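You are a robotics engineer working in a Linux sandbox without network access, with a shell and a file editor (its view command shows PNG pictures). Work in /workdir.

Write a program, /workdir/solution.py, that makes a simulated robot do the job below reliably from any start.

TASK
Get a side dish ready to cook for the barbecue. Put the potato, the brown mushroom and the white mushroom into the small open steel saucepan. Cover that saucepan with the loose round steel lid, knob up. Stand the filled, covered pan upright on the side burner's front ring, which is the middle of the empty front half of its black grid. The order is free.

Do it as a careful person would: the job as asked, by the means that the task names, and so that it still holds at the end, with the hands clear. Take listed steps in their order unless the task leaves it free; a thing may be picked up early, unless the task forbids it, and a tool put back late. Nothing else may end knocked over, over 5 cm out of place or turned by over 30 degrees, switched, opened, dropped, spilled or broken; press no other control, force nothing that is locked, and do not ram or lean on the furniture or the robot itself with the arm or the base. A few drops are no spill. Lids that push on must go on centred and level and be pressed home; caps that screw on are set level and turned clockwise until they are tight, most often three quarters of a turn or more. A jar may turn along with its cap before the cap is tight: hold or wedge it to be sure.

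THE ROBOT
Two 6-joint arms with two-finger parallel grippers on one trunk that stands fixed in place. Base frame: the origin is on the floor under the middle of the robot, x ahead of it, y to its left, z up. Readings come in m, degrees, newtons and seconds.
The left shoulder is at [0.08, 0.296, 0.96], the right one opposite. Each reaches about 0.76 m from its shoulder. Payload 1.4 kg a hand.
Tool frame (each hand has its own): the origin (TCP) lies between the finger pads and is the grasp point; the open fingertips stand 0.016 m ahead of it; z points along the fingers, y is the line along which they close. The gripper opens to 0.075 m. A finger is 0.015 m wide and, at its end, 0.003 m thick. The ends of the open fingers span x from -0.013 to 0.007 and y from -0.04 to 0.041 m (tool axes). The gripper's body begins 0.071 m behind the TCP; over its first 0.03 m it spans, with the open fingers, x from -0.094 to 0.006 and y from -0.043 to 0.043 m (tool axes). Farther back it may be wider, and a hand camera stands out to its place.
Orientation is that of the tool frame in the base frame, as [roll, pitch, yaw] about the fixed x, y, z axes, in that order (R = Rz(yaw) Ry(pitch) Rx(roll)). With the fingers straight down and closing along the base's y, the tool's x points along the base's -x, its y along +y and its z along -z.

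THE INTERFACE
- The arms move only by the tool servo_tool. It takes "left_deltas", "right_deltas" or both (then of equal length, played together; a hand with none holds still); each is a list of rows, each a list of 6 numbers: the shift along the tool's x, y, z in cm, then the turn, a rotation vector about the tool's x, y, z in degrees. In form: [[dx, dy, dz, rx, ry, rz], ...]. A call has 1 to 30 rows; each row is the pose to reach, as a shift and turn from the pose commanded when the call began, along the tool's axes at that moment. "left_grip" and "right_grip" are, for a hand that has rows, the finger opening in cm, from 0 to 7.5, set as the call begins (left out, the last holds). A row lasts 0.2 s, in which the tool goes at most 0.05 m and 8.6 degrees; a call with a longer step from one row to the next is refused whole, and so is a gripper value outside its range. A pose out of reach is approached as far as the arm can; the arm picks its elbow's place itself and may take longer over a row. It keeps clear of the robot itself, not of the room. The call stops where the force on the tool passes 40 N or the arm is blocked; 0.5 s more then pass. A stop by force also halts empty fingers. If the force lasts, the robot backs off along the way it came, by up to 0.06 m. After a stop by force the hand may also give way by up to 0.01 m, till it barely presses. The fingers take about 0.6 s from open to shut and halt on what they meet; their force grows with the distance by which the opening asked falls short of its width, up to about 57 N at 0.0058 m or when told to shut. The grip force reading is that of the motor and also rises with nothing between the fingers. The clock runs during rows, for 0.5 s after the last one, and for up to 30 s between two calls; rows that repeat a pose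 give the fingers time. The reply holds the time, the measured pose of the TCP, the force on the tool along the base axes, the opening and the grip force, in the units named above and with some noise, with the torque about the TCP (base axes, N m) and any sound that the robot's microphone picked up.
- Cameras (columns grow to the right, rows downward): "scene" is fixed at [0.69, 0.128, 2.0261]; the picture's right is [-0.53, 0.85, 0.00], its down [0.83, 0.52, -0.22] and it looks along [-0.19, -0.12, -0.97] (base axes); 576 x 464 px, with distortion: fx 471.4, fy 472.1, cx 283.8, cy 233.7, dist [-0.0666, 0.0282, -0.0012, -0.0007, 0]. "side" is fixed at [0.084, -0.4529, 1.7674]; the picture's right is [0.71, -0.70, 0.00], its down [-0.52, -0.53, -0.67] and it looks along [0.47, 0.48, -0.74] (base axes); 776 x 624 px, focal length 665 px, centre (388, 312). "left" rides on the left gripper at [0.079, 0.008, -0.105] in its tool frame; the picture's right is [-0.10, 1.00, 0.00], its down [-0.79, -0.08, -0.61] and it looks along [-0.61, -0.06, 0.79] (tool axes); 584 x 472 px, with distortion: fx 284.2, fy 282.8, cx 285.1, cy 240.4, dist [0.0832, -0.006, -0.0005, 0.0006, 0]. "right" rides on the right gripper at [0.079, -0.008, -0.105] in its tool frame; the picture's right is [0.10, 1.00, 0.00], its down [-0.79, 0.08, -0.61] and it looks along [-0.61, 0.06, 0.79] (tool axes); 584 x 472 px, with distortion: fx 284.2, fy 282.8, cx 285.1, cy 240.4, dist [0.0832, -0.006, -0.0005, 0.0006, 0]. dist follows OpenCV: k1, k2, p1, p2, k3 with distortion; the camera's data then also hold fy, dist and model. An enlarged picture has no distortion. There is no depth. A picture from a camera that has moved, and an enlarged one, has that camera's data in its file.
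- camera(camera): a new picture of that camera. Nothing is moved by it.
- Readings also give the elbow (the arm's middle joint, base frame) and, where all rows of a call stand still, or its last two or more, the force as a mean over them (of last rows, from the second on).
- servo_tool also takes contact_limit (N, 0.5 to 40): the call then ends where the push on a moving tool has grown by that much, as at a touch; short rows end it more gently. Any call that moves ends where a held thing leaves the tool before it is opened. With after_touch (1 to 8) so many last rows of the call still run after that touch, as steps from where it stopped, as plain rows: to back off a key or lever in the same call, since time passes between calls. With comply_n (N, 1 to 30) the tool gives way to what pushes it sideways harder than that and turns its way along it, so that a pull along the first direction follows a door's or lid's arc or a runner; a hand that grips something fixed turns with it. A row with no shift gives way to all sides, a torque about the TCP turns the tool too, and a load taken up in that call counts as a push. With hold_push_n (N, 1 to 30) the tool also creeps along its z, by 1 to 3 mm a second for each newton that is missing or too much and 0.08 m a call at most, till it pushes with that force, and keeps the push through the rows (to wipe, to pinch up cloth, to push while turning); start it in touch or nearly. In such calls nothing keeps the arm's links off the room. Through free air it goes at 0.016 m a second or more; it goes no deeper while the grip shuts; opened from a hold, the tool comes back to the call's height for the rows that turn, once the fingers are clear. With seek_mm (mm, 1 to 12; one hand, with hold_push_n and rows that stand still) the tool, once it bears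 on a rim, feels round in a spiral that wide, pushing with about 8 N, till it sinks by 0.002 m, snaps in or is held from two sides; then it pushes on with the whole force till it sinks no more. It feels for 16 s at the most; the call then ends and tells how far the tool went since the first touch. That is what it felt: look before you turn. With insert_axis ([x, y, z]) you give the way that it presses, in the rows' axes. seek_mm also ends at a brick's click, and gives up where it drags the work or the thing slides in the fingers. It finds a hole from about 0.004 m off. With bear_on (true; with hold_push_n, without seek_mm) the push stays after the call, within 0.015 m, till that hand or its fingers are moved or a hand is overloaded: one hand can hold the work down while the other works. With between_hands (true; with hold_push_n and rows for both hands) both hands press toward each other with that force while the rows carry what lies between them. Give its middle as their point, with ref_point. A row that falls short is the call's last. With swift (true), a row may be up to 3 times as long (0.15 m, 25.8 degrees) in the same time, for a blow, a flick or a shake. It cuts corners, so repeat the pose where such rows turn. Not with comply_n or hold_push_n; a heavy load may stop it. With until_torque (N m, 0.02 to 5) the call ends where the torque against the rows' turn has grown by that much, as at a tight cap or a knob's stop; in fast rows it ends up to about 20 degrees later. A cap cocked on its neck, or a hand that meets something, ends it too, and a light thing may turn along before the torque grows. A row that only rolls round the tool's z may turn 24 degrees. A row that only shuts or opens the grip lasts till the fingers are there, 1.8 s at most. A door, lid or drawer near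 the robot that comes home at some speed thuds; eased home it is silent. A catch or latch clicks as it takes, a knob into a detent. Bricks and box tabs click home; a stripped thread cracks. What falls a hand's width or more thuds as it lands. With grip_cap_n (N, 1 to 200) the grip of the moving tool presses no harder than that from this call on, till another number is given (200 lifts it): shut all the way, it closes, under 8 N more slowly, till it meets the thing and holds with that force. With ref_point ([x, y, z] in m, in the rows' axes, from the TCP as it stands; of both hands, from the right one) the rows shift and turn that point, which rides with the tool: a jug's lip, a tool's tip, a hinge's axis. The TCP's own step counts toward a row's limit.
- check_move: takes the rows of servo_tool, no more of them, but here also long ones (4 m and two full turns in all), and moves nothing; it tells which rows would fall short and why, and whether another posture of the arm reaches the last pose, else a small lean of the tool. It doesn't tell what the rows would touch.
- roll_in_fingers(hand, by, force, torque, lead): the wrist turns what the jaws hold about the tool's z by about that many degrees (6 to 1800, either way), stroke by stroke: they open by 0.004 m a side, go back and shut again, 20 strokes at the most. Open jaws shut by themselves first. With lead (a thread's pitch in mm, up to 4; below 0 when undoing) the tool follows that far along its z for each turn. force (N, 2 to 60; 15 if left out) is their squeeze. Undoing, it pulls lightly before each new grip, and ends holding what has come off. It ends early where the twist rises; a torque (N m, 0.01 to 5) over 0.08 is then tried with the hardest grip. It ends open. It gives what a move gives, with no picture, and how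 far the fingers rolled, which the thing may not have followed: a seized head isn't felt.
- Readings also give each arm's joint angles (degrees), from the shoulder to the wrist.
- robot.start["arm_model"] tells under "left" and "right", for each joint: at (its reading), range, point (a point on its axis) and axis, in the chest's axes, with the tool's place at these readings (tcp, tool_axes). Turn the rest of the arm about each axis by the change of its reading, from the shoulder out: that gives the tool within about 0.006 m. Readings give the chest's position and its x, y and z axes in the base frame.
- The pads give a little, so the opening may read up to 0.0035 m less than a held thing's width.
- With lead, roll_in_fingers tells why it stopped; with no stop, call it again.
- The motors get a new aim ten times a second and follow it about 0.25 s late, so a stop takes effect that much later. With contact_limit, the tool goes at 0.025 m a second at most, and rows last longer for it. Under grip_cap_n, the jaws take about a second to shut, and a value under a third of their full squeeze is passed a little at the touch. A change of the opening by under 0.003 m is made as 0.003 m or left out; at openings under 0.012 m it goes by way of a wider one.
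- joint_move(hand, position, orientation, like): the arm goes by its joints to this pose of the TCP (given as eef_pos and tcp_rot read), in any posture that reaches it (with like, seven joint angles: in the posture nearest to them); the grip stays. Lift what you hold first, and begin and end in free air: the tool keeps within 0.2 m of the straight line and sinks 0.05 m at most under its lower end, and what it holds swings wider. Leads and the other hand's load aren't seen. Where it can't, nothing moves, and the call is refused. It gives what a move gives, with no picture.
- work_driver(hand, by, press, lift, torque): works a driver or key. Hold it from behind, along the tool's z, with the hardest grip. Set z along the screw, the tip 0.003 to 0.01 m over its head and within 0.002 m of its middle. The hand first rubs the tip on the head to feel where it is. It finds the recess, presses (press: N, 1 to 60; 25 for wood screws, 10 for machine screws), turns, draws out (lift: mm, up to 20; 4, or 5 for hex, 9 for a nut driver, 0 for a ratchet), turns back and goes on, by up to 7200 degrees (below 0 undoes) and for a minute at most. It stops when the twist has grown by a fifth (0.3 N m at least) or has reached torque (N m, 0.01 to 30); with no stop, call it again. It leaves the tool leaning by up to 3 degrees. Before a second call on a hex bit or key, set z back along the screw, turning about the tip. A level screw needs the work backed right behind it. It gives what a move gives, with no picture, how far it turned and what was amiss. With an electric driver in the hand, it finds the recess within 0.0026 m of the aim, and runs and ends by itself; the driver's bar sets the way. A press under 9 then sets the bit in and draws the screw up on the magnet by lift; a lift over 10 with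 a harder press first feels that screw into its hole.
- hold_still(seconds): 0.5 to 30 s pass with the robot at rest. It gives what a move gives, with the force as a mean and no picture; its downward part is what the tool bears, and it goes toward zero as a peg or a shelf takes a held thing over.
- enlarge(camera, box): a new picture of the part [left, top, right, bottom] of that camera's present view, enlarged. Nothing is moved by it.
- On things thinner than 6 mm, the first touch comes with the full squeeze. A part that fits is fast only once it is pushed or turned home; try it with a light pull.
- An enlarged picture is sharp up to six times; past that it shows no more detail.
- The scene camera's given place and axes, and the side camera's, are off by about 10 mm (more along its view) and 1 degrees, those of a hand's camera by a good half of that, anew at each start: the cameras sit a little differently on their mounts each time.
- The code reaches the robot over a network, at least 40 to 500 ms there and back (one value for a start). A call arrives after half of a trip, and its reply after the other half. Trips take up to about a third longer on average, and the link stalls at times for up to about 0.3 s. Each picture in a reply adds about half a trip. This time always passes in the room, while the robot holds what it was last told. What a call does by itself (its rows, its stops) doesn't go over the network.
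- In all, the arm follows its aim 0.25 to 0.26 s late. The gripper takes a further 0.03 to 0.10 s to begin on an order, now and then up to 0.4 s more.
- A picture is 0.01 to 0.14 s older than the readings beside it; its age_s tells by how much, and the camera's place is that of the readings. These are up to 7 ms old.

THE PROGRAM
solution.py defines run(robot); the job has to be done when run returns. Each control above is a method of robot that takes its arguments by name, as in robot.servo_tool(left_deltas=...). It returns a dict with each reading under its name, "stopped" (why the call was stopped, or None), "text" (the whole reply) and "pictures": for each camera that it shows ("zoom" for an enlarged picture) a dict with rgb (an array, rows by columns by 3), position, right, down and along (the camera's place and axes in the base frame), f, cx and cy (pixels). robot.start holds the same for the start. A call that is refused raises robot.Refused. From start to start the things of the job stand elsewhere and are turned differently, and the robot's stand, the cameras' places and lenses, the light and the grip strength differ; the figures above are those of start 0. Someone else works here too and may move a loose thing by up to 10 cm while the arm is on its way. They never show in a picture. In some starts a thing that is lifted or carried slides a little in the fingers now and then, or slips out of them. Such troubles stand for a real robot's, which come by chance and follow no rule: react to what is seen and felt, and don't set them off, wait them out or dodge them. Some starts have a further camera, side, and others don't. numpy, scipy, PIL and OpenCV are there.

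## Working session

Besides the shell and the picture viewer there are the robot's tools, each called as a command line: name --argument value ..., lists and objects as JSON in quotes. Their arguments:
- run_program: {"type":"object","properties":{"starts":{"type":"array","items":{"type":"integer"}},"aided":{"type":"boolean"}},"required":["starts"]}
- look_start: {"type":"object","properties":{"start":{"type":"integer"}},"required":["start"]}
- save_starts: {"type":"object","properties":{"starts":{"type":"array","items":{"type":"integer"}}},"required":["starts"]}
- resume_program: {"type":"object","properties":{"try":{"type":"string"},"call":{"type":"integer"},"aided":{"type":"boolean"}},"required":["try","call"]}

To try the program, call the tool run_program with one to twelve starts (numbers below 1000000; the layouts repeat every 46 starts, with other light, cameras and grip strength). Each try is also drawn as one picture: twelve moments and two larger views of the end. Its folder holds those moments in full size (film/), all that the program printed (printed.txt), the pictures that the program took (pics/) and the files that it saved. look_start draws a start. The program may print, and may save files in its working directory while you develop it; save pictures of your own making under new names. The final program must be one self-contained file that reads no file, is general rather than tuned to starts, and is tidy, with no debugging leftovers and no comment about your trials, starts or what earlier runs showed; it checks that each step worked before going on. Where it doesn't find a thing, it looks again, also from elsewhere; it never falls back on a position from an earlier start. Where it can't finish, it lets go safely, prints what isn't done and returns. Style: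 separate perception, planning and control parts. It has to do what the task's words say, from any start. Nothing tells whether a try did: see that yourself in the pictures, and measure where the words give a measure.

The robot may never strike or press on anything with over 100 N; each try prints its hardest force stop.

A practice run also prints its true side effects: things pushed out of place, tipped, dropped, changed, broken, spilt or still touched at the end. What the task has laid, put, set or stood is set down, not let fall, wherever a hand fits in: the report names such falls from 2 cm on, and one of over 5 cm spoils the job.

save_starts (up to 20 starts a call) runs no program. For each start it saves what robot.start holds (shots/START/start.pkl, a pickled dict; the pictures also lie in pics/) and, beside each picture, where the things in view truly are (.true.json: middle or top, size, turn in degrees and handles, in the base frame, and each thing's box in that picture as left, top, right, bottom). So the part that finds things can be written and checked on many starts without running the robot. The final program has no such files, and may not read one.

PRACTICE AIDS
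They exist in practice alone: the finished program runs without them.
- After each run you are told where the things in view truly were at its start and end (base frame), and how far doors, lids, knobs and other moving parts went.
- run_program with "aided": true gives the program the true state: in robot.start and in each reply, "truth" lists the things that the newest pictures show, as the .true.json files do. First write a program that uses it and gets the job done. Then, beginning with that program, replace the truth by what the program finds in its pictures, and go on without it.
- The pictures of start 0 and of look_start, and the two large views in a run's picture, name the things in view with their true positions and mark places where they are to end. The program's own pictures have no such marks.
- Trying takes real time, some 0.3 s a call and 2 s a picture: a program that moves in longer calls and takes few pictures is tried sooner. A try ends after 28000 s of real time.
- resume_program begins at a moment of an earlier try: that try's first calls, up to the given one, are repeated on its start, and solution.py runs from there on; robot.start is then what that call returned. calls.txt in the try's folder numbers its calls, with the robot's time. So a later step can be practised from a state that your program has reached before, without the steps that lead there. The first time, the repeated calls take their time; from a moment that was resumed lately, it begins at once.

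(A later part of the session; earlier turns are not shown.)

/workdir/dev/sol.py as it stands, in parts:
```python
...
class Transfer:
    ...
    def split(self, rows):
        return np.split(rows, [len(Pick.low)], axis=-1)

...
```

run_program --starts '[4603,4606,4611,4614,4619,4623,4628,4632,4635,4637,4640,4644]' --aided false

```text
start 4603: the program ran to its end; ended at 825 s after 353 calls; force stops 0; side effects: none; picture: runs/084_start4603/film.png
truly, at the start (base frame, m): mushroom middle [0.559, 0.118, 0.942], turned -45.0 degrees; small saucepan middle [0.512, -0.013, 0.986], turned -167.0 degrees; mushroom middle [0.637, 0.136, 0.942], turned -45.0 degrees; potato middle [0.627, -0.134, 0.946], turned -45.0 degrees; small saucepan lid middle [0.769, -0.256, 0.939], turned 180.0 degrees; front ring top [0.599, 0.368, 0.948], turned -77.0 degrees; side burner igniter button middle [0.425, 0.353, 0.828], slid to -0.0 (shut 0.0, open 0.005); rear ring knob middle [0.426, 0.289, 0.766], turned to 0.0 degrees (shut 0.0, open 180.0); front ring knob middle [0.398, 0.41, 0.761], turned to 0.0 degrees (shut 0.0, open 180.0); side burner drip tray middle [0.604, 0.379, 0.65], slid to 0.0 (shut 0.0, open 0.36)
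truly, at the end (base frame, m): mushroom middle [0.58, 0.395, 0.972], turned -77.0 degrees; small saucepan middle [0.508, 0.35, 1.014], turned -168.0 degrees; mushroom middle [0.557, 0.363, 0.973], turned -54.0 degrees; potato middle [0.613, 0.358, 0.978], turned 48.0 degrees; small saucepan lid middle [0.596, 0.37, 1.054], turned -162.0 degrees; front ring top [0.599, 0.368, 0.948], turned -77.0 degrees; side burner igniter button middle [0.425, 0.353, 0.828], slid to -0.0 (shut 0.0, open 0.005); rear ring knob middle [0.426, 0.289, 0.766], turned to 0.0 degrees (shut 0.0, open 180.0); front ring knob middle [0.398, 0.41, 0.761], turned to 0.0 degrees (shut 0.0, open 180.0)
truly, parts that move: side burner igniter button slides from 0 (shut) to 5 (open) mm: -0 at the start, -0 to -0 on the way, -0 at the end; rear ring knob turns from 0 (shut) to 180 (open) degrees: 0 at the start, 0 to 0 on the way, 0 at the end; front ring knob turns from 0 (shut) to 180 (open) degrees: 0 at the start, 0 to 0 on the way, 0 at the end; side burner drip tray slides from 0 (shut) to 360 (open) mm: 0 at the start, 0 to 0 on the way, 0 at the end
Done: the filled and covered saucepan stands on the front ring.

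start 4606: the program ran to its end; ended at 580 s after 273 calls; force stops 0; side effects: none; picture: runs/084_start4606/film.png
truly, at the start (base frame, m): mushroom middle [0.453, 0.082, 0.942], turned -45.0 degrees; small saucepan middle [0.406, -0.049, 0.986], turned -167.0 degrees; mushroom middle [0.531, 0.1, 0.942], turned -45.0 degrees; potato middle [0.612, -0.161, 0.946], turned -120.0 degrees; small saucepan lid middle [0.68, -0.33, 0.939], turned 132.0 degrees; front ring top [0.493, 0.333, 0.948], turned -77.0 degrees; side burner igniter button middle [0.319, 0.318, 0.828], slid to -0.0 (shut 0.0, open 0.005); front ring knob middle [0.292, 0.375, 0.761], turned to 0.0 degrees (shut 0.0, open 180.0); rear ring knob middle [0.32, 0.254, 0.766], turned to 0.0 degrees (shut 0.0, open 180.0); pan support middle [0.661, 0.382, 0.911], turned -77.0 degrees
truly, at the end (base frame, m): mushroom middle [0.454, 0.329, 0.972], turned 127.0 degrees; small saucepan middle [0.486, 0.243, 1.014], turned -94.0 degrees; mushroom middle [0.488, 0.295, 0.972], turned 32.0 degrees; potato middle [0.503, 0.351, 0.978], turned -41.0 degrees; small saucepan lid middle [0.492, 0.335, 1.054], turned 137.0 degrees; front ring top [0.493, 0.333, 0.948], turned -77.0 degrees; pan support middle [0.661, 0.382, 0.911], turned -77.0 degrees
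truly, parts that move: side burner igniter button slides from 0 (shut) to 5 (open) mm: -0 at the start, -0 to -0 on the way, -0 at the end; front ring knob turns from 0 (shut) to 180 (open) degrees: 0 at the start, 0 to 0 on the way, 0 at the end; rear ring knob turns from 0 (shut) to 180 (open) degrees: 0 at the start, 0 to 0 on the way, 0 at the end; side burner drip tray slides from 0 (shut) to 360 (open) mm: 0 at the start, 0 to 0 on the way, 0 at the end
Done: the filled and covered saucepan stands on the front ring.

start 4611: the program ran to its end; ended at 755 s after 352 calls; force stops 0; side effects: none; picture: runs/084_start4611/film.png
truly, at the start (base frame, m): mushroom middle [0.559, 0.047, 0.942], turned -45.0 degrees; small saucepan middle [0.512, -0.084, 0.986], turned -167.0 degrees; mushroom middle [0.637, 0.065, 0.942], turned -45.0 degrees; potato middle [0.627, -0.204, 0.946], turned -45.0 degrees; small saucepan lid middle [0.714, -0.348, 0.939], turned 50.0 degrees; front ring top [0.599, 0.297, 0.948], turned -77.0 degrees; side burner igniter button middle [0.425, 0.283, 0.828], slid to -0.0 (shut 0.0, open 0.005); front ring knob middle [0.398, 0.34, 0.761], turned to 0.0 degrees (shut 0.0, open 180.0); rear ring knob middle [0.426, 0.219, 0.766], turned to 0.0 degrees (shut 0.0, open 180.0); side burner drip tray middle [0.604, 0.309, 0.65], slid to 0.0 (shut 0.0, open 0.36); right igniter button middle [0.204, 0.703, 0.822], slid to -0.0 (shut 0.0, open 0.005)
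truly, at the end (base frame, m): mushroom middle [0.593, 0.337, 0.975], turned 9.0 degrees; small saucepan middle [0.512, 0.259, 1.014], turned -157.0 degrees; mushroom middle [0.568, 0.31, 0.972], turned -38.0 degrees; potato middle [0.622, 0.288, 0.978], turned 71.0 degrees; small saucepan lid middle [0.596, 0.293, 1.054], turned 63.0 degrees; front ring top [0.599, 0.297, 0.948], turned -77.0 degrees; front ring knob middle [0.398, 0.34, 0.761], turned to 0.0 degrees (shut 0.0, open 180.0); rear ring knob middle [0.426, 0.219, 0.766], turned to 0.0 degrees (shut 0.0, open 180.0)
truly, parts that move: side burner igniter button slides from 0 (shut) to 5 (open) mm: -0 at the start, -0 to -0 on the way, -0 at the end; front ring knob turns from 0 (shut) to 180 (open) degrees: 0 at the start, 0 to 0 on the way, 0 at the end; rear ring knob turns from 0 (shut) to 180 (open) degrees: 0 at the start, 0 to 0 on the way, 0 at the end; side burner drip tray slides from 0 (shut) to 360 (open) mm: 0 at the start, 0 to 0 on the way, 0 at the end; right igniter button slides from 0 (shut) to 5 (open) mm: -0 at the start, -0 to -0 on the way, -0 at the end
Trouble: the right arm was stopped.
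Trouble: the left arm was stopped.
Done: the filled and covered saucepan stands on the front ring.

start 4614: the program ran to its end; ended at 763 s after 318 calls; force stops 0; side effects: none; picture: runs/084_start4614/film.png
truly, at the start (base frame, m): mushroom middle [0.524, 0.153, 0.942], turned -45.0 degrees; small saucepan middle [0.477, 0.022, 0.986], turned -167.0 degrees; mushroom middle [0.602, 0.171, 0.942], turned -45.0 degrees; potato middle [0.592, -0.098, 0.946], turned -45.0 degrees; small saucepan lid middle [0.764, -0.255, 0.939], turned -100.0 degrees; front ring top [0.563, 0.403, 0.948], turned -77.0 degrees; side burner igniter button middle [0.39, 0.389, 0.828], slid to -0.0 (shut 0.0, open 0.005); rear ring knob middle [0.39, 0.325, 0.766], turned to 0.0 degrees (shut 0.0, open 180.0); front ring knob middle [0.362, 0.446, 0.761], turned to 0.0 degrees (shut 0.0, open 180.0); side burner drip tray middle [0.568, 0.415, 0.65], slid to 0.0 (shut 0.0, open 0.36)
truly, at the end (base frame, m): mushroom middle [0.582, 0.442, 0.992], turned 9.0 degrees; small saucepan middle [0.473, 0.385, 1.014], turned -165.0 degrees; mushroom middle [0.539, 0.443, 0.984], turned -98.0 degrees; potato middle [0.577, 0.399, 0.977], turned -21.0 degrees; small saucepan lid middle [0.56, 0.411, 1.054], turned -97.0 degrees; front ring top [0.563, 0.403, 0.948], turned -77.0 degrees; rear ring knob middle [0.39, 0.325, 0.766], turned to 0.0 degrees (shut 0.0, open 180.0); front ring knob middle [0.362, 0.446, 0.761], turned to 0.0 degrees (shut 0.0, open 180.0)
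truly, parts that move: side burner igniter button slides from 0 (shut) to 5 (open) mm: -0 at the start, -0 to -0 on the way, -0 at the end; rear ring knob turns from 0 (shut) to 180 (open) degrees: 0 at the start, 0 to 0 on the way, 0 at the end; front ring knob turns from 0 (shut) to 180 (open) degrees: 0 at the start, 0 to 0 on the way, 0 at the end; side burner drip tray slides from 0 (shut) to 360 (open) mm: 0 at the start, 0 to 0 on the way, 0 at the end
Done: the filled and covered saucepan stands on the front ring.

start 4619: the program ran to its end; ended at 672 s after 305 calls; force stops 0; side effects: none; picture: runs/084_start4619/film.png
truly, at the start (base frame, m): mushroom middle [0.559, 0.047, 0.942], turned -45.0 degrees; small saucepan middle [0.512, -0.084, 0.986], turned -167.0 degrees; mushroom middle [0.637, 0.065, 0.942], turned -45.0 degrees; potato middle [0.627, -0.204, 0.946], turned -45.0 degrees; small saucepan lid middle [0.792, -0.287, 0.939], turned -100.0 degrees; front ring top [0.599, 0.297, 0.948], turned -77.0 degrees; side burner igniter button middle [0.425, 0.283, 0.828], slid to -0.0 (shut 0.0, open 0.005); front ring knob middle [0.398, 0.34, 0.761], turned to 0.0 degrees (shut 0.0, open 180.0); rear ring knob middle [0.426, 0.219, 0.766], turned to 0.0 degrees (shut 0.0, open 180.0); side burner drip tray middle [0.604, 0.309, 0.65], slid to 0.0 (shut 0.0, open 0.36); right igniter button middle [0.204, 0.703, 0.822], slid to -0.0 (shut 0.0, open 0.005)
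truly, at the end (base frame, m): mushroom middle [0.603, 0.335, 0.973], turned 18.0 degrees; small saucepan middle [0.51, 0.257, 1.014], turned -156.0 degrees; mushroom middle [0.566, 0.296, 0.972], turned -100.0 degrees; potato middle [0.618, 0.283, 0.978], turned 56.0 degrees; small saucepan lid middle [0.597, 0.295, 1.054], turned -106.0 degrees; front ring top [0.599, 0.297, 0.948], turned -77.0 degrees; side burner igniter button middle [0.425, 0.283, 0.828], slid to -0.0 (shut 0.0, open 0.005); front ring knob middle [0.398, 0.34, 0.761], turned to 0.0 degrees (shut 0.0, open 180.0); rear ring knob middle [0.426, 0.219, 0.766], turned to 0.0 degrees (shut 0.0, open 180.0)
truly, parts that move: side burner igniter button slides from 0 (shut) to 5 (open) mm: -0 at the start, -0 to -0 on the way, -0 at the end; front ring knob turns from 0 (shut) to 180 (open) degrees: 0 at the start, 0 to 0 on the way, 0 at the end; rear ring knob turns from 0 (shut) to 180 (open) degrees: 0 at the start, 0 to 0 on the way, 0 at the end; side burner drip tray slides from 0 (shut) to 360 (open) mm: 0 at the start, 0 to 0 on the way, 0 at the end; right igniter button slides from 0 (shut) to 5 (open) mm: -0 at the start, -0 to -0 on the way, -0 at the end
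Done: the filled and covered saucepan stands on the front ring.

start 4623: the program ran to its end; ended at 777 s after 368 calls; force stops 0; side effects: none; picture: runs/084_start4623/film.png
truly, at the start (base frame, m): mushroom middle [0.559, 0.047, 0.942], turned -45.0 degrees; small saucepan middle [0.512, -0.084, 0.986], turned -167.0 degrees; mushroom middle [0.637, 0.065, 0.942], turned -45.0 degrees; potato middle [0.757, -0.158, 0.946], turned -131.0 degrees; small saucepan lid middle [0.805, -0.349, 0.939], turned 44.0 degrees; front ring top [0.599, 0.297, 0.948], turned -77.0 degrees; side burner igniter button middle [0.425, 0.283, 0.828], slid to -0.0 (shut 0.0, open 0.005); front ring knob middle [0.398, 0.34, 0.761], turned to 0.0 degrees (shut 0.0, open 180.0); rear ring knob middle [0.426, 0.219, 0.766], turned to 0.0 degrees (shut 0.0, open 180.0); side burner drip tray middle [0.604, 0.309, 0.65], slid to 0.0 (shut 0.0, open 0.36)
truly, at the end (base frame, m): mushroom middle [0.561, 0.274, 0.976], turned -85.0 degrees; small saucepan middle [0.611, 0.206, 1.014], turned -80.0 degrees; mushroom middle [0.591, 0.256, 0.994], turned 29.0 degrees; potato middle [0.614, 0.304, 0.978], turned -55.0 degrees; small saucepan lid middle [0.595, 0.297, 1.054], turned 67.0 degrees; front ring top [0.599, 0.297, 0.948], turned -77.0 degrees; side burner igniter button middle [0.425, 0.283, 0.828], slid to -0.0 (shut 0.0, open 0.005); front ring knob middle [0.398, 0.34, 0.761], turned to 0.0 degrees (shut 0.0, open 180.0); rear ring knob middle [0.426, 0.219, 0.766], turned to 0.0 degrees (shut 0.0, open 180.0)
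truly, parts that move: side burner igniter button slides from 0 (shut) to 5 (open) mm: -0 at the start, -0 to -0 on the way, -0 at the end; front ring knob turns from 0 (shut) to 180 (open) degrees: 0 at the start, 0 to 0 on the way, 0 at the end; rear ring knob turns from 0 (shut) to 180 (open) degrees: 0 at the start, 0 to 0 on the way, 0 at the end; side burner drip tray slides from 0 (shut) to 360 (open) mm: 0 at the start, 0 to 0 on the way, 0 at the end
Trouble: the lid is not where it was.
Done: the filled and covered saucepan stands on the front ring.

start 4628: the program ran to its end; ended at 626 s after 279 calls; force stops 0; side effects: none; picture: runs/084_start4628/film.png
truly, at the start (base frame, m): mushroom middle [0.453, 0.082, 0.942], turned -45.0 degrees; small saucepan middle [0.406, -0.049, 0.986], turned -167.0 degrees; mushroom middle [0.531, 0.1, 0.942], turned -45.0 degrees; potato middle [0.521, -0.169, 0.946], turned -45.0 degrees; small saucepan lid middle [0.624, -0.3, 0.939], turned 141.0 degrees; front ring top [0.493, 0.333, 0.948], turned -77.0 degrees; side burner igniter button middle [0.319, 0.318, 0.828], slid to -0.0 (shut 0.0, open 0.005); front ring knob middle [0.292, 0.375, 0.761], turned to 0.0 degrees (shut 0.0, open 180.0); rear ring knob middle [0.32, 0.254, 0.766], turned to 0.0 degrees (shut 0.0, open 180.0); pan support middle [0.661, 0.382, 0.911], turned -77.0 degrees
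truly, at the end (base frame, m): mushroom middle [0.511, 0.297, 0.972], turned -36.0 degrees; small saucepan middle [0.407, 0.312, 1.014], turned -166.0 degrees; mushroom middle [0.462, 0.309, 0.981], turned -12.0 degrees; potato middle [0.507, 0.347, 0.978], turned -11.0 degrees; small saucepan lid middle [0.495, 0.333, 1.054], turned 142.0 degrees; front ring top [0.493, 0.333, 0.948], turned -77.0 degrees; side burner igniter button middle [0.319, 0.318, 0.828], slid to -0.0 (shut 0.0, open 0.005); rear ring knob middle [0.32, 0.254, 0.766], turned to 0.0 degrees (shut 0.0, open 180.0); front ring knob middle [0.292, 0.375, 0.761], turned to 0.0 degrees (shut 0.0, open 180.0); pan support middle [0.661, 0.382, 0.911], turned -77.0 degrees
truly, parts that move: side burner igniter button slides from 0 (shut) to 5 (open) mm: -0 at the start, -0 to -0 on the way, -0 at the end; front ring knob turns from 0 (shut) to 180 (open) degrees: 0 at the start, 0 to 0 on the way, 0 at the end; rear ring knob turns from 0 (shut) to 180 (open) degrees: 0 at the start, 0 to 0 on the way, 0 at the end; side burner drip tray slides from 0 (shut) to 360 (open) mm: 0 at the start, 0 to 0 on the way, 0 at the end
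Done: the filled and covered saucepan stands on the front ring.

start 4632: the program ran to its end; ended at 572 s after 274 calls; force stops 0; side effects: none; picture: runs/084_start4632/film.png
truly, at the start (base frame, m): mushroom middle [0.578, 0.038, 0.942], turned -90.0 degrees; small saucepan middle [0.453, -0.022, 0.986], turned 148.0 degrees; mushroom middle [0.646, -0.005, 0.942], turned -90.0 degrees; potato middle [0.449, -0.188, 0.946], turned -90.0 degrees; small saucepan lid middle [0.52, -0.366, 0.939], turned 40.0 degrees; front ring top [0.783, 0.187, 0.948], turned -122.0 degrees; side burner igniter button middle [0.651, 0.299, 0.828], slid to -0.0 (shut 0.0, open 0.005); rear ring knob middle [0.606, 0.253, 0.766], turned to 0.0 degrees (shut 0.0, open 180.0)
truly, at the end (base frame, m): mushroom middle [0.824, 0.178, 0.973], turned -52.0 degrees; small saucepan middle [0.694, 0.182, 1.014], turned -178.0 degrees; mushroom middle [0.756, 0.157, 0.977], turned -77.0 degrees; potato middle [0.78, 0.209, 0.978], turned -147.0 degrees; small saucepan lid middle [0.786, 0.188, 1.054], turned 67.0 degrees; front ring top [0.783, 0.187, 0.948], turned -122.0 degrees
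truly, parts that move: side burner igniter button slides from 0 (shut) to 5 (open) mm: -0 at the start, -0 to -0 on the way, -0 at the end; rear ring knob turns from 0 (shut) to 180 (open) degrees: 0 at the start, 0 to 0 on the way, 0 at the end; front ring knob turns from 0 (shut) to 180 (open) degrees: 0 at the start, 0 to 0 on the way, 0 at the end; side burner drip tray slides from 0 (shut) to 360 (open) mm: 0 at the start, 0 to 0 on the way, 0 at the end
Trouble: the right arm was stopped.
Done: the filled and covered saucepan stands on the front ring.

start 4635: the program ran to its end; ended at 673 s after 309 calls; force stops 0; side effects: none; picture: runs/084_start4635/film.png
truly, at the start (base frame, m): mushroom middle [0.524, 0.153, 0.942], turned -45.0 degrees; small saucepan middle [0.477, 0.022, 0.986], turned -167.0 degrees; mushroom middle [0.602, 0.171, 0.942], turned -45.0 degrees; potato middle [0.633, -0.17, 0.946], turned -38.0 degrees; small saucepan lid middle [0.783, -0.283, 0.939], turned -63.0 degrees; front ring top [0.563, 0.403, 0.948], turned -77.0 degrees; side burner igniter button middle [0.39, 0.389, 0.828], slid to -0.0 (shut 0.0, open 0.005); rear ring knob middle [0.39, 0.325, 0.766], turned to 0.0 degrees (shut 0.0, open 180.0); front ring knob middle [0.362, 0.446, 0.761], turned to 0.0 degrees (shut 0.0, open 180.0); side burner drip tray middle [0.568, 0.415, 0.65], slid to 0.0 (shut 0.0, open 0.36)
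truly, at the end (base frame, m): mushroom middle [0.528, 0.39, 0.972], turned -57.0 degrees; small saucepan middle [0.476, 0.384, 1.014], turned -165.0 degrees; mushroom middle [0.57, 0.443, 0.972], turned -21.0 degrees; potato middle [0.587, 0.394, 0.978], turned 53.0 degrees; small saucepan lid middle [0.563, 0.406, 1.054], turned -54.0 degrees; front ring top [0.563, 0.403, 0.948], turned -77.0 degrees; side burner igniter button middle [0.39, 0.389, 0.828], slid to -0.0 (shut 0.0, open 0.005); rear ring knob middle [0.39, 0.325, 0.766], turned to 0.0 degrees (shut 0.0, open 180.0); front ring knob middle [0.362, 0.446, 0.761], turned to 0.0 degrees (shut 0.0, open 180.0)
truly, parts that move: side burner igniter button slides from 0 (shut) to 5 (open) mm: -0 at the start, -0 to -0 on the way, -0 at the end; rear ring knob turns from 0 (shut) to 180 (open) degrees: 0 at the start, 0 to 0 on the way, 0 at the end; front ring knob turns from 0 (shut) to 180 (open) degrees: 0 at the start, 0 to 0 on the way, 0 at the end; side burner drip tray slides from 0 (shut) to 360 (open) mm: 0 at the start, 0 to 0 on the way, 0 at the end
Done: the filled and covered saucepan stands on the front ring.

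start 4637: the program ran to its end; ended at 856 s after 352 calls; force stops 0; side effects: none; picture: runs/084_start4637/film.png
truly, at the start (base frame, m): mushroom middle [0.559, 0.047, 0.942], turned -45.0 degrees; small saucepan middle [0.512, -0.084, 0.986], turned -167.0 degrees; mushroom middle [0.637, 0.065, 0.942], turned -45.0 degrees; potato middle [0.751, -0.165, 0.946], turned -111.0 degrees; small saucepan lid middle [0.832, -0.315, 0.939], turned 78.0 degrees; front ring top [0.599, 0.297, 0.948], turned -77.0 degrees; side burner igniter button middle [0.425, 0.283, 0.828], slid to -0.0 (shut 0.0, open 0.005); front ring knob middle [0.398, 0.34, 0.761], turned to 0.0 degrees (shut 0.0, open 180.0); rear ring knob middle [0.426, 0.219, 0.766], turned to 0.0 degrees (shut 0.0, open 180.0); side burner drip tray middle [0.604, 0.309, 0.65], slid to 0.0 (shut 0.0, open 0.36); right igniter button middle [0.204, 0.703, 0.822], slid to -0.0 (shut 0.0, open 0.005)
truly, at the end (base frame, m): mushroom middle [0.575, 0.266, 0.992], turned -64.0 degrees; small saucepan middle [0.511, 0.269, 1.014], turned -160.0 degrees; mushroom middle [0.619, 0.269, 0.972], turned -32.0 degrees; potato middle [0.599, 0.313, 0.977], turned -167.0 degrees; small saucepan lid middle [0.595, 0.302, 1.054], turned 92.0 degrees; front ring top [0.599, 0.297, 0.948], turned -77.0 degrees; side burner igniter button middle [0.425, 0.283, 0.828], slid to -0.0 (shut 0.0, open 0.005); front ring knob middle [0.398, 0.34, 0.761], turned to 0.0 degrees (shut 0.0, open 180.0); rear ring knob middle [0.426, 0.219, 0.766], turned to 0.0 degrees (shut 0.0, open 180.0)
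truly, parts that move: side burner igniter button slides from 0 (shut) to 5 (open) mm: -0 at the start, -0 to -0 on the way, -0 at the end; front ring knob turns from 0 (shut) to 180 (open) degrees: 0 at the start, 0 to 0 on the way, 0 at the end; rear ring knob turns from 0 (shut) to 180 (open) degrees: 0 at the start, 0 to 0 on the way, 0 at the end; side burner drip tray slides from 0 (shut) to 360 (open) mm: 0 at the start, 0 to 0 on the way, 0 at the end; right igniter button slides from 0 (shut) to 5 (open) mm: -0 at the start, -0 to -0 on the way, -0 at the end
Done: the filled and covered saucepan stands on the front ring.

start 4640: the program ran to its end; ended at 794 s after 320 calls; force stops 0; side effects: none; picture: runs/084_start4640/film.png
truly, at the start (base frame, m): mushroom middle [0.524, 0.082, 0.942], turned -45.0 degrees; small saucepan middle [0.477, -0.049, 0.986], turned -167.0 degrees; mushroom middle [0.602, 0.1, 0.942], turned -45.0 degrees; potato middle [0.592, -0.169, 0.946], turned -45.0 degrees; small saucepan lid middle [0.684, -0.311, 0.939], turned -29.0 degrees; front ring top [0.563, 0.333, 0.948], turned -77.0 degrees; side burner igniter button middle [0.39, 0.318, 0.828], slid to -0.0 (shut 0.0, open 0.005); rear ring knob middle [0.39, 0.254, 0.766], turned to 0.0 degrees (shut 0.0, open 180.0); front ring knob middle [0.362, 0.375, 0.761], turned to 0.0 degrees (shut 0.0, open 180.0); side burner drip tray middle [0.568, 0.344, 0.65], slid to 0.0 (shut 0.0, open 0.36); pan support middle [0.732, 0.382, 0.911], turned -77.0 degrees
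truly, at the end (base frame, m): mushroom middle [0.524, 0.346, 0.976], turned -65.0 degrees; small saucepan middle [0.475, 0.317, 1.014], turned -166.0 degrees; mushroom middle [0.532, 0.31, 0.987], turned -25.0 degrees; potato middle [0.587, 0.331, 0.978], turned 58.0 degrees; small saucepan lid middle [0.567, 0.339, 1.054], turned -7.0 degrees; front ring top [0.563, 0.332, 0.948], turned -77.0 degrees; side burner igniter button middle [0.39, 0.318, 0.828], slid to -0.0 (shut 0.0, open 0.005); rear ring knob middle [0.39, 0.254, 0.766], turned to 0.0 degrees (shut 0.0, open 180.0); front ring knob middle [0.362, 0.375, 0.761], turned to 0.0 degrees (shut 0.0, open 180.0)
truly, parts that move: side burner igniter button slides from 0 (shut) to 5 (open) mm: -0 at the start, -0 to -0 on the way, -0 at the end; rear ring knob turns from 0 (shut) to 180 (open) degrees: 0 at the start, 0 to 0 on the way, 0 at the end; front ring knob turns from 0 (shut) to 180 (open) degrees: 0 at the start, 0 to 0 on the way, 0 at the end; side burner drip tray slides from 0 (shut) to 360 (open) mm: 0 at the start, 0 to 0 on the way, 0 at the end
Done: the filled and covered saucepan stands on the front ring.

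start 4644: the program ran to its end; ended at 547 s after 265 calls; force stops 0; side effects: none; picture: runs/084_start4644/film.png
truly, at the start (base frame, m): mushroom middle [0.453, 0.082, 0.942], turned -45.0 degrees; small saucepan middle [0.406, -0.049, 0.986], turned -167.0 degrees; mushroom middle [0.531, 0.1, 0.942], turned -45.0 degrees; potato middle [0.521, -0.169, 0.946], turned -45.0 degrees; small saucepan lid middle [0.646, -0.385, 0.939], turned -72.0 degrees; front ring top [0.493, 0.333, 0.948], turned -77.0 degrees; side burner igniter button middle [0.319, 0.318, 0.828], slid to -0.0 (shut 0.0, open 0.005); front ring knob middle [0.292, 0.375, 0.761], turned to 0.0 degrees (shut 0.0, open 180.0); rear ring knob middle [0.32, 0.254, 0.766], turned to 0.0 degrees (shut 0.0, open 180.0); right igniter button middle [0.098, 0.738, 0.822], slid to -0.0 (shut 0.0, open 0.005); pan support middle [0.661, 0.382, 0.911], turned -77.0 degrees; right rear burner knob middle [0.044, 0.772, 0.762], turned to 0.0 degrees (shut 0.0, open 180.0)
truly, at the end (base frame, m): mushroom middle [0.525, 0.32, 0.972], turned -19.0 degrees; small saucepan middle [0.402, 0.317, 1.014], turned -168.0 degrees; mushroom middle [0.486, 0.299, 0.972], turned -43.0 degrees; potato middle [0.485, 0.356, 0.978], turned 34.0 degrees; small saucepan lid middle [0.49, 0.335, 1.054], turned -34.0 degrees; front ring top [0.493, 0.333, 0.948], turned -77.0 degrees; side burner igniter button middle [0.319, 0.318, 0.828], slid to -0.0 (shut 0.0, open 0.005); rear ring knob middle [0.32, 0.254, 0.766], turned to 0.0 degrees (shut 0.0, open 180.0); front ring knob middle [0.292, 0.375, 0.761], turned to 0.0 degrees (shut 0.0, open 180.0); pan support middle [0.661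, 0.382, 0.911], turned -77.0 degrees
truly, parts that move: side burner igniter button slides from 0 (shut) to 5 (open) mm: -0 at the start, -0 to -0 on the way, -0 at the end; front ring knob turns from 0 (shut) to 180 (open) degrees: 0 at the start, 0 to 0 on the way, 0 at the end; rear ring knob turns from 0 (shut) to 180 (open) degrees: 0 at the start, 0 to 0 on the way, 0 at the end; right igniter button slides from 0 (shut) to 5 (open) mm: -0 at the start, -0 to -0 on the way, -0 at the end; right rear burner knob turns from 0 (shut) to 180 (open) degrees: 0 at the start, 0 to 0 on the way, 0 at the end; side burner drip tray slides from 0 (shut) to 360 (open) mm: 0 at the start, 0 to 0 on the way, 0 at the end
Done: the filled and covered saucepan stands on the front ring.
```

```bash
cd /workdir; cmp solution.py dev/sol.py && cmp solution.py runs/084_start4611/solution.py && echo same; for s in 4611 4623 4632; do echo == $s; cat runs/084_start$s/printed.txt | head; grep -n -v -E "servo_tool$|camera$|enlarge$|joint_move$" runs/084_start$s/calls.txt | head -30 | tr '\n' ';'; echo; done; ls runs/084_start4611/film; python3 - <<'EOF'
import cv2,glob,numpy as np
ims=[]
for r in sorted(glob.glob('/workdir/runs/084_*')):
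    z=sorted(glob.glob(r+'/pics/*_zoom.png'))[-1]
    im=cv2.resize(cv2.imread(z),(330,270)); cv2.putText(im,r[-4:],(5,18),0,.6,(0,255,255),2); ims.append(im)
cv2.imwrite('/tmp/ends.png',np.vstack([np.hstack(ims[i:i+4]) for i in (0,4,8)]))
EOF
```

```text
same
== 4611
Trouble: the right arm was stopped.
Trouble: the left arm was stopped.
Done: the filled and covered saucepan stands on the front ring.
77:77 194.8 s hold_still;78:78 196.0 s hold_still;128:128 317.7 s hold_still;129:129 318.9 s hold_still;222:222 513.0 s hold_still;299:299 659.4 s hold_still;
== 4623
Trouble: the lid is not where it was.
Done: the filled and covered saucepan stands on the front ring.
118:118 278.9 s hold_still;119:119 280.0 s hold_still;123:123 284.3 s hold_still;124:124 285.4 s hold_still;172:172 393.3 s hold_still;173:173 394.4 s hold_still;
== 4632
Trouble: the right arm was stopped.
Done: the filled and covered saucepan stands on the front ring.
72:72 167.6 s hold_still;73:73 168.7 s hold_still;128:128 294.9 s hold_still;129:129 296.0 s hold_still;173:173 389.4 s hold_still;
00_0s.png
01_23s.png
02_75s.png
03_107s.png
04_170s.png
05_226s.png
06_322s.png
07_390s.png
08_521s.png
09_611s.png
10_743s.png
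11_755s.png
```

View /tmp/ends.png

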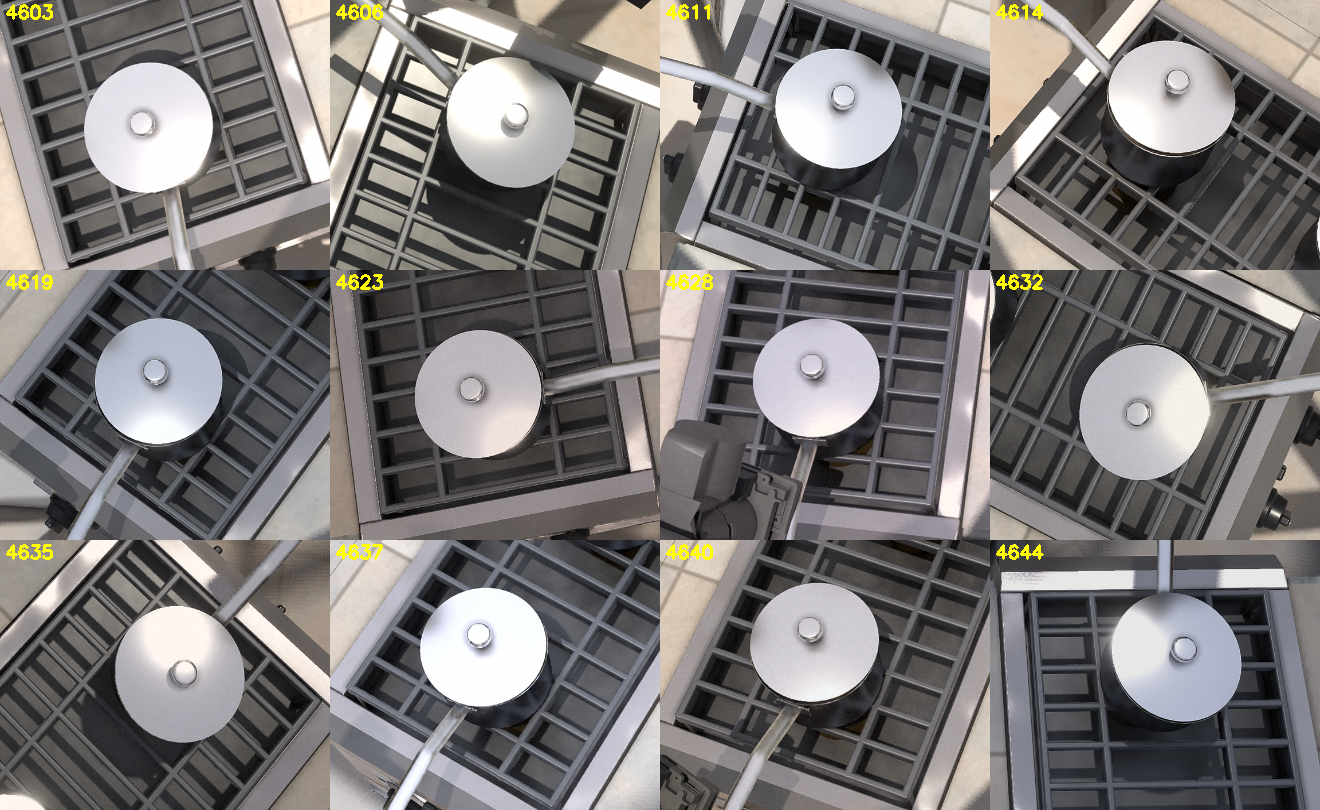

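```bash
cd /workdir && python3 - <<'EOF'
import cv2,glob,numpy as np,os
def pics(run):
    calls=[l.split() for l in open(run+'/calls.txt')]
    shots=[c for c in calls if c[3] in('camera','enlarge')]
    files=[f for f in sorted(glob.glob(run+'/pics/*.png')) if not os.path.basename(f).startswith('000')]
    print(run,len(shots),len(files))
    return [(int(c[0]),f) for c,f in zip(shots,files)]
rows=[]
for s,k in((4611,222),(4611,299),(4632,173)):
    P=pics('runs/084_start%d'%s); before=[p for p in P if p[0]<k]; after=[p for p in P if p[0]>k]
    sel=[[p for p in before if 'zoom' in p[1]][-1],before[-1],after[0],[p for p in after if 'zoom' in p[1]][1]]
    ims=[]
    for n,f in sel:
        im=cv2.resize(cv2.imread(f),(380,306)); cv2.putText(im,'%d call %d %s'%(s,n,f.split('_')[-1][:-4]),(5,18),0,.55,(0,255,255),2); ims.append(im)
    rows.append(np.hstack(ims))
    print(''.join(open('runs/084_start%d/calls.txt'%s).readlines()[k-6:k+2]).replace('\n','; '))
cv2.imwrite('/tmp/stops.png',np.vstack(rows))
EOF
```

```text
runs/084_start4611 124 124
217 501.5 s servo_tool; 218 503.1 s servo_tool; 219 503.2 s camera; 220 509.9 s servo_tool; 221 510.8 s joint_move; 222 513.0 s hold_still; 223 514.2 s servo_tool; 224 520.6 s servo_tool; 
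runs/084_start4611 124 124
294 646.9 s camera; 295 648.3 s servo_tool; 296 648.5 s camera; 297 656.3 s servo_tool; 298 657.2 s joint_move; 299 659.4 s hold_still; 300 660.7 s servo_tool; 301 667.1 s servo_tool; 
runs/084_start4632 96 96
168 377.7 s servo_tool; 169 379.2 s servo_tool; 170 379.3 s camera; 171 386.5 s servo_tool; 172 387.3 s joint_move; 173 389.4 s hold_still; 174 391.1 s servo_tool; 175 395.3 s servo_tool; 
```

View /tmp/stops.png

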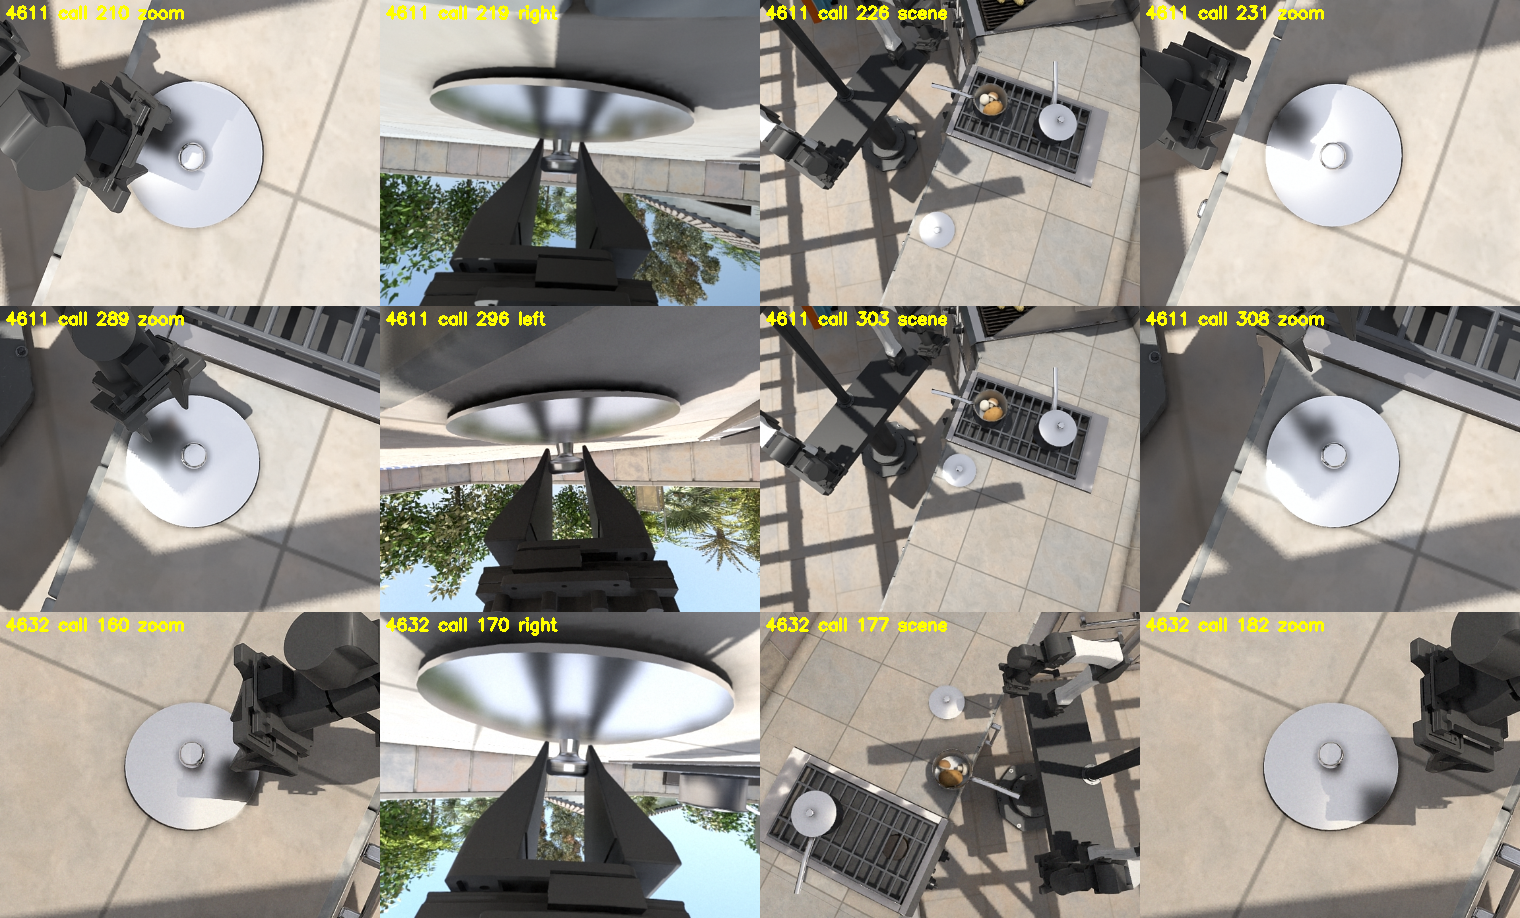

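View /workdir/runs/084_start4623/film.png

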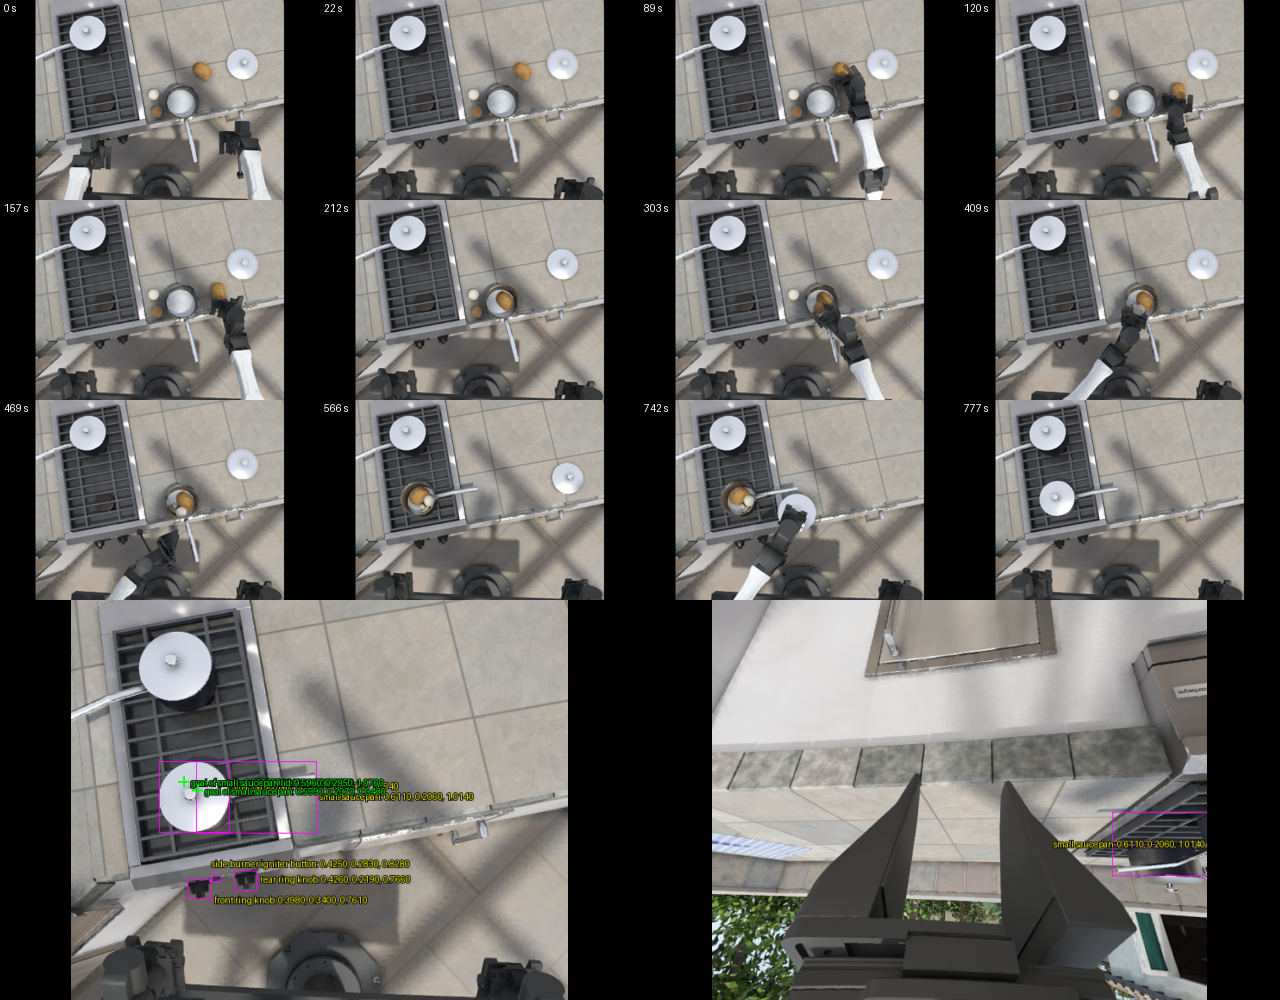

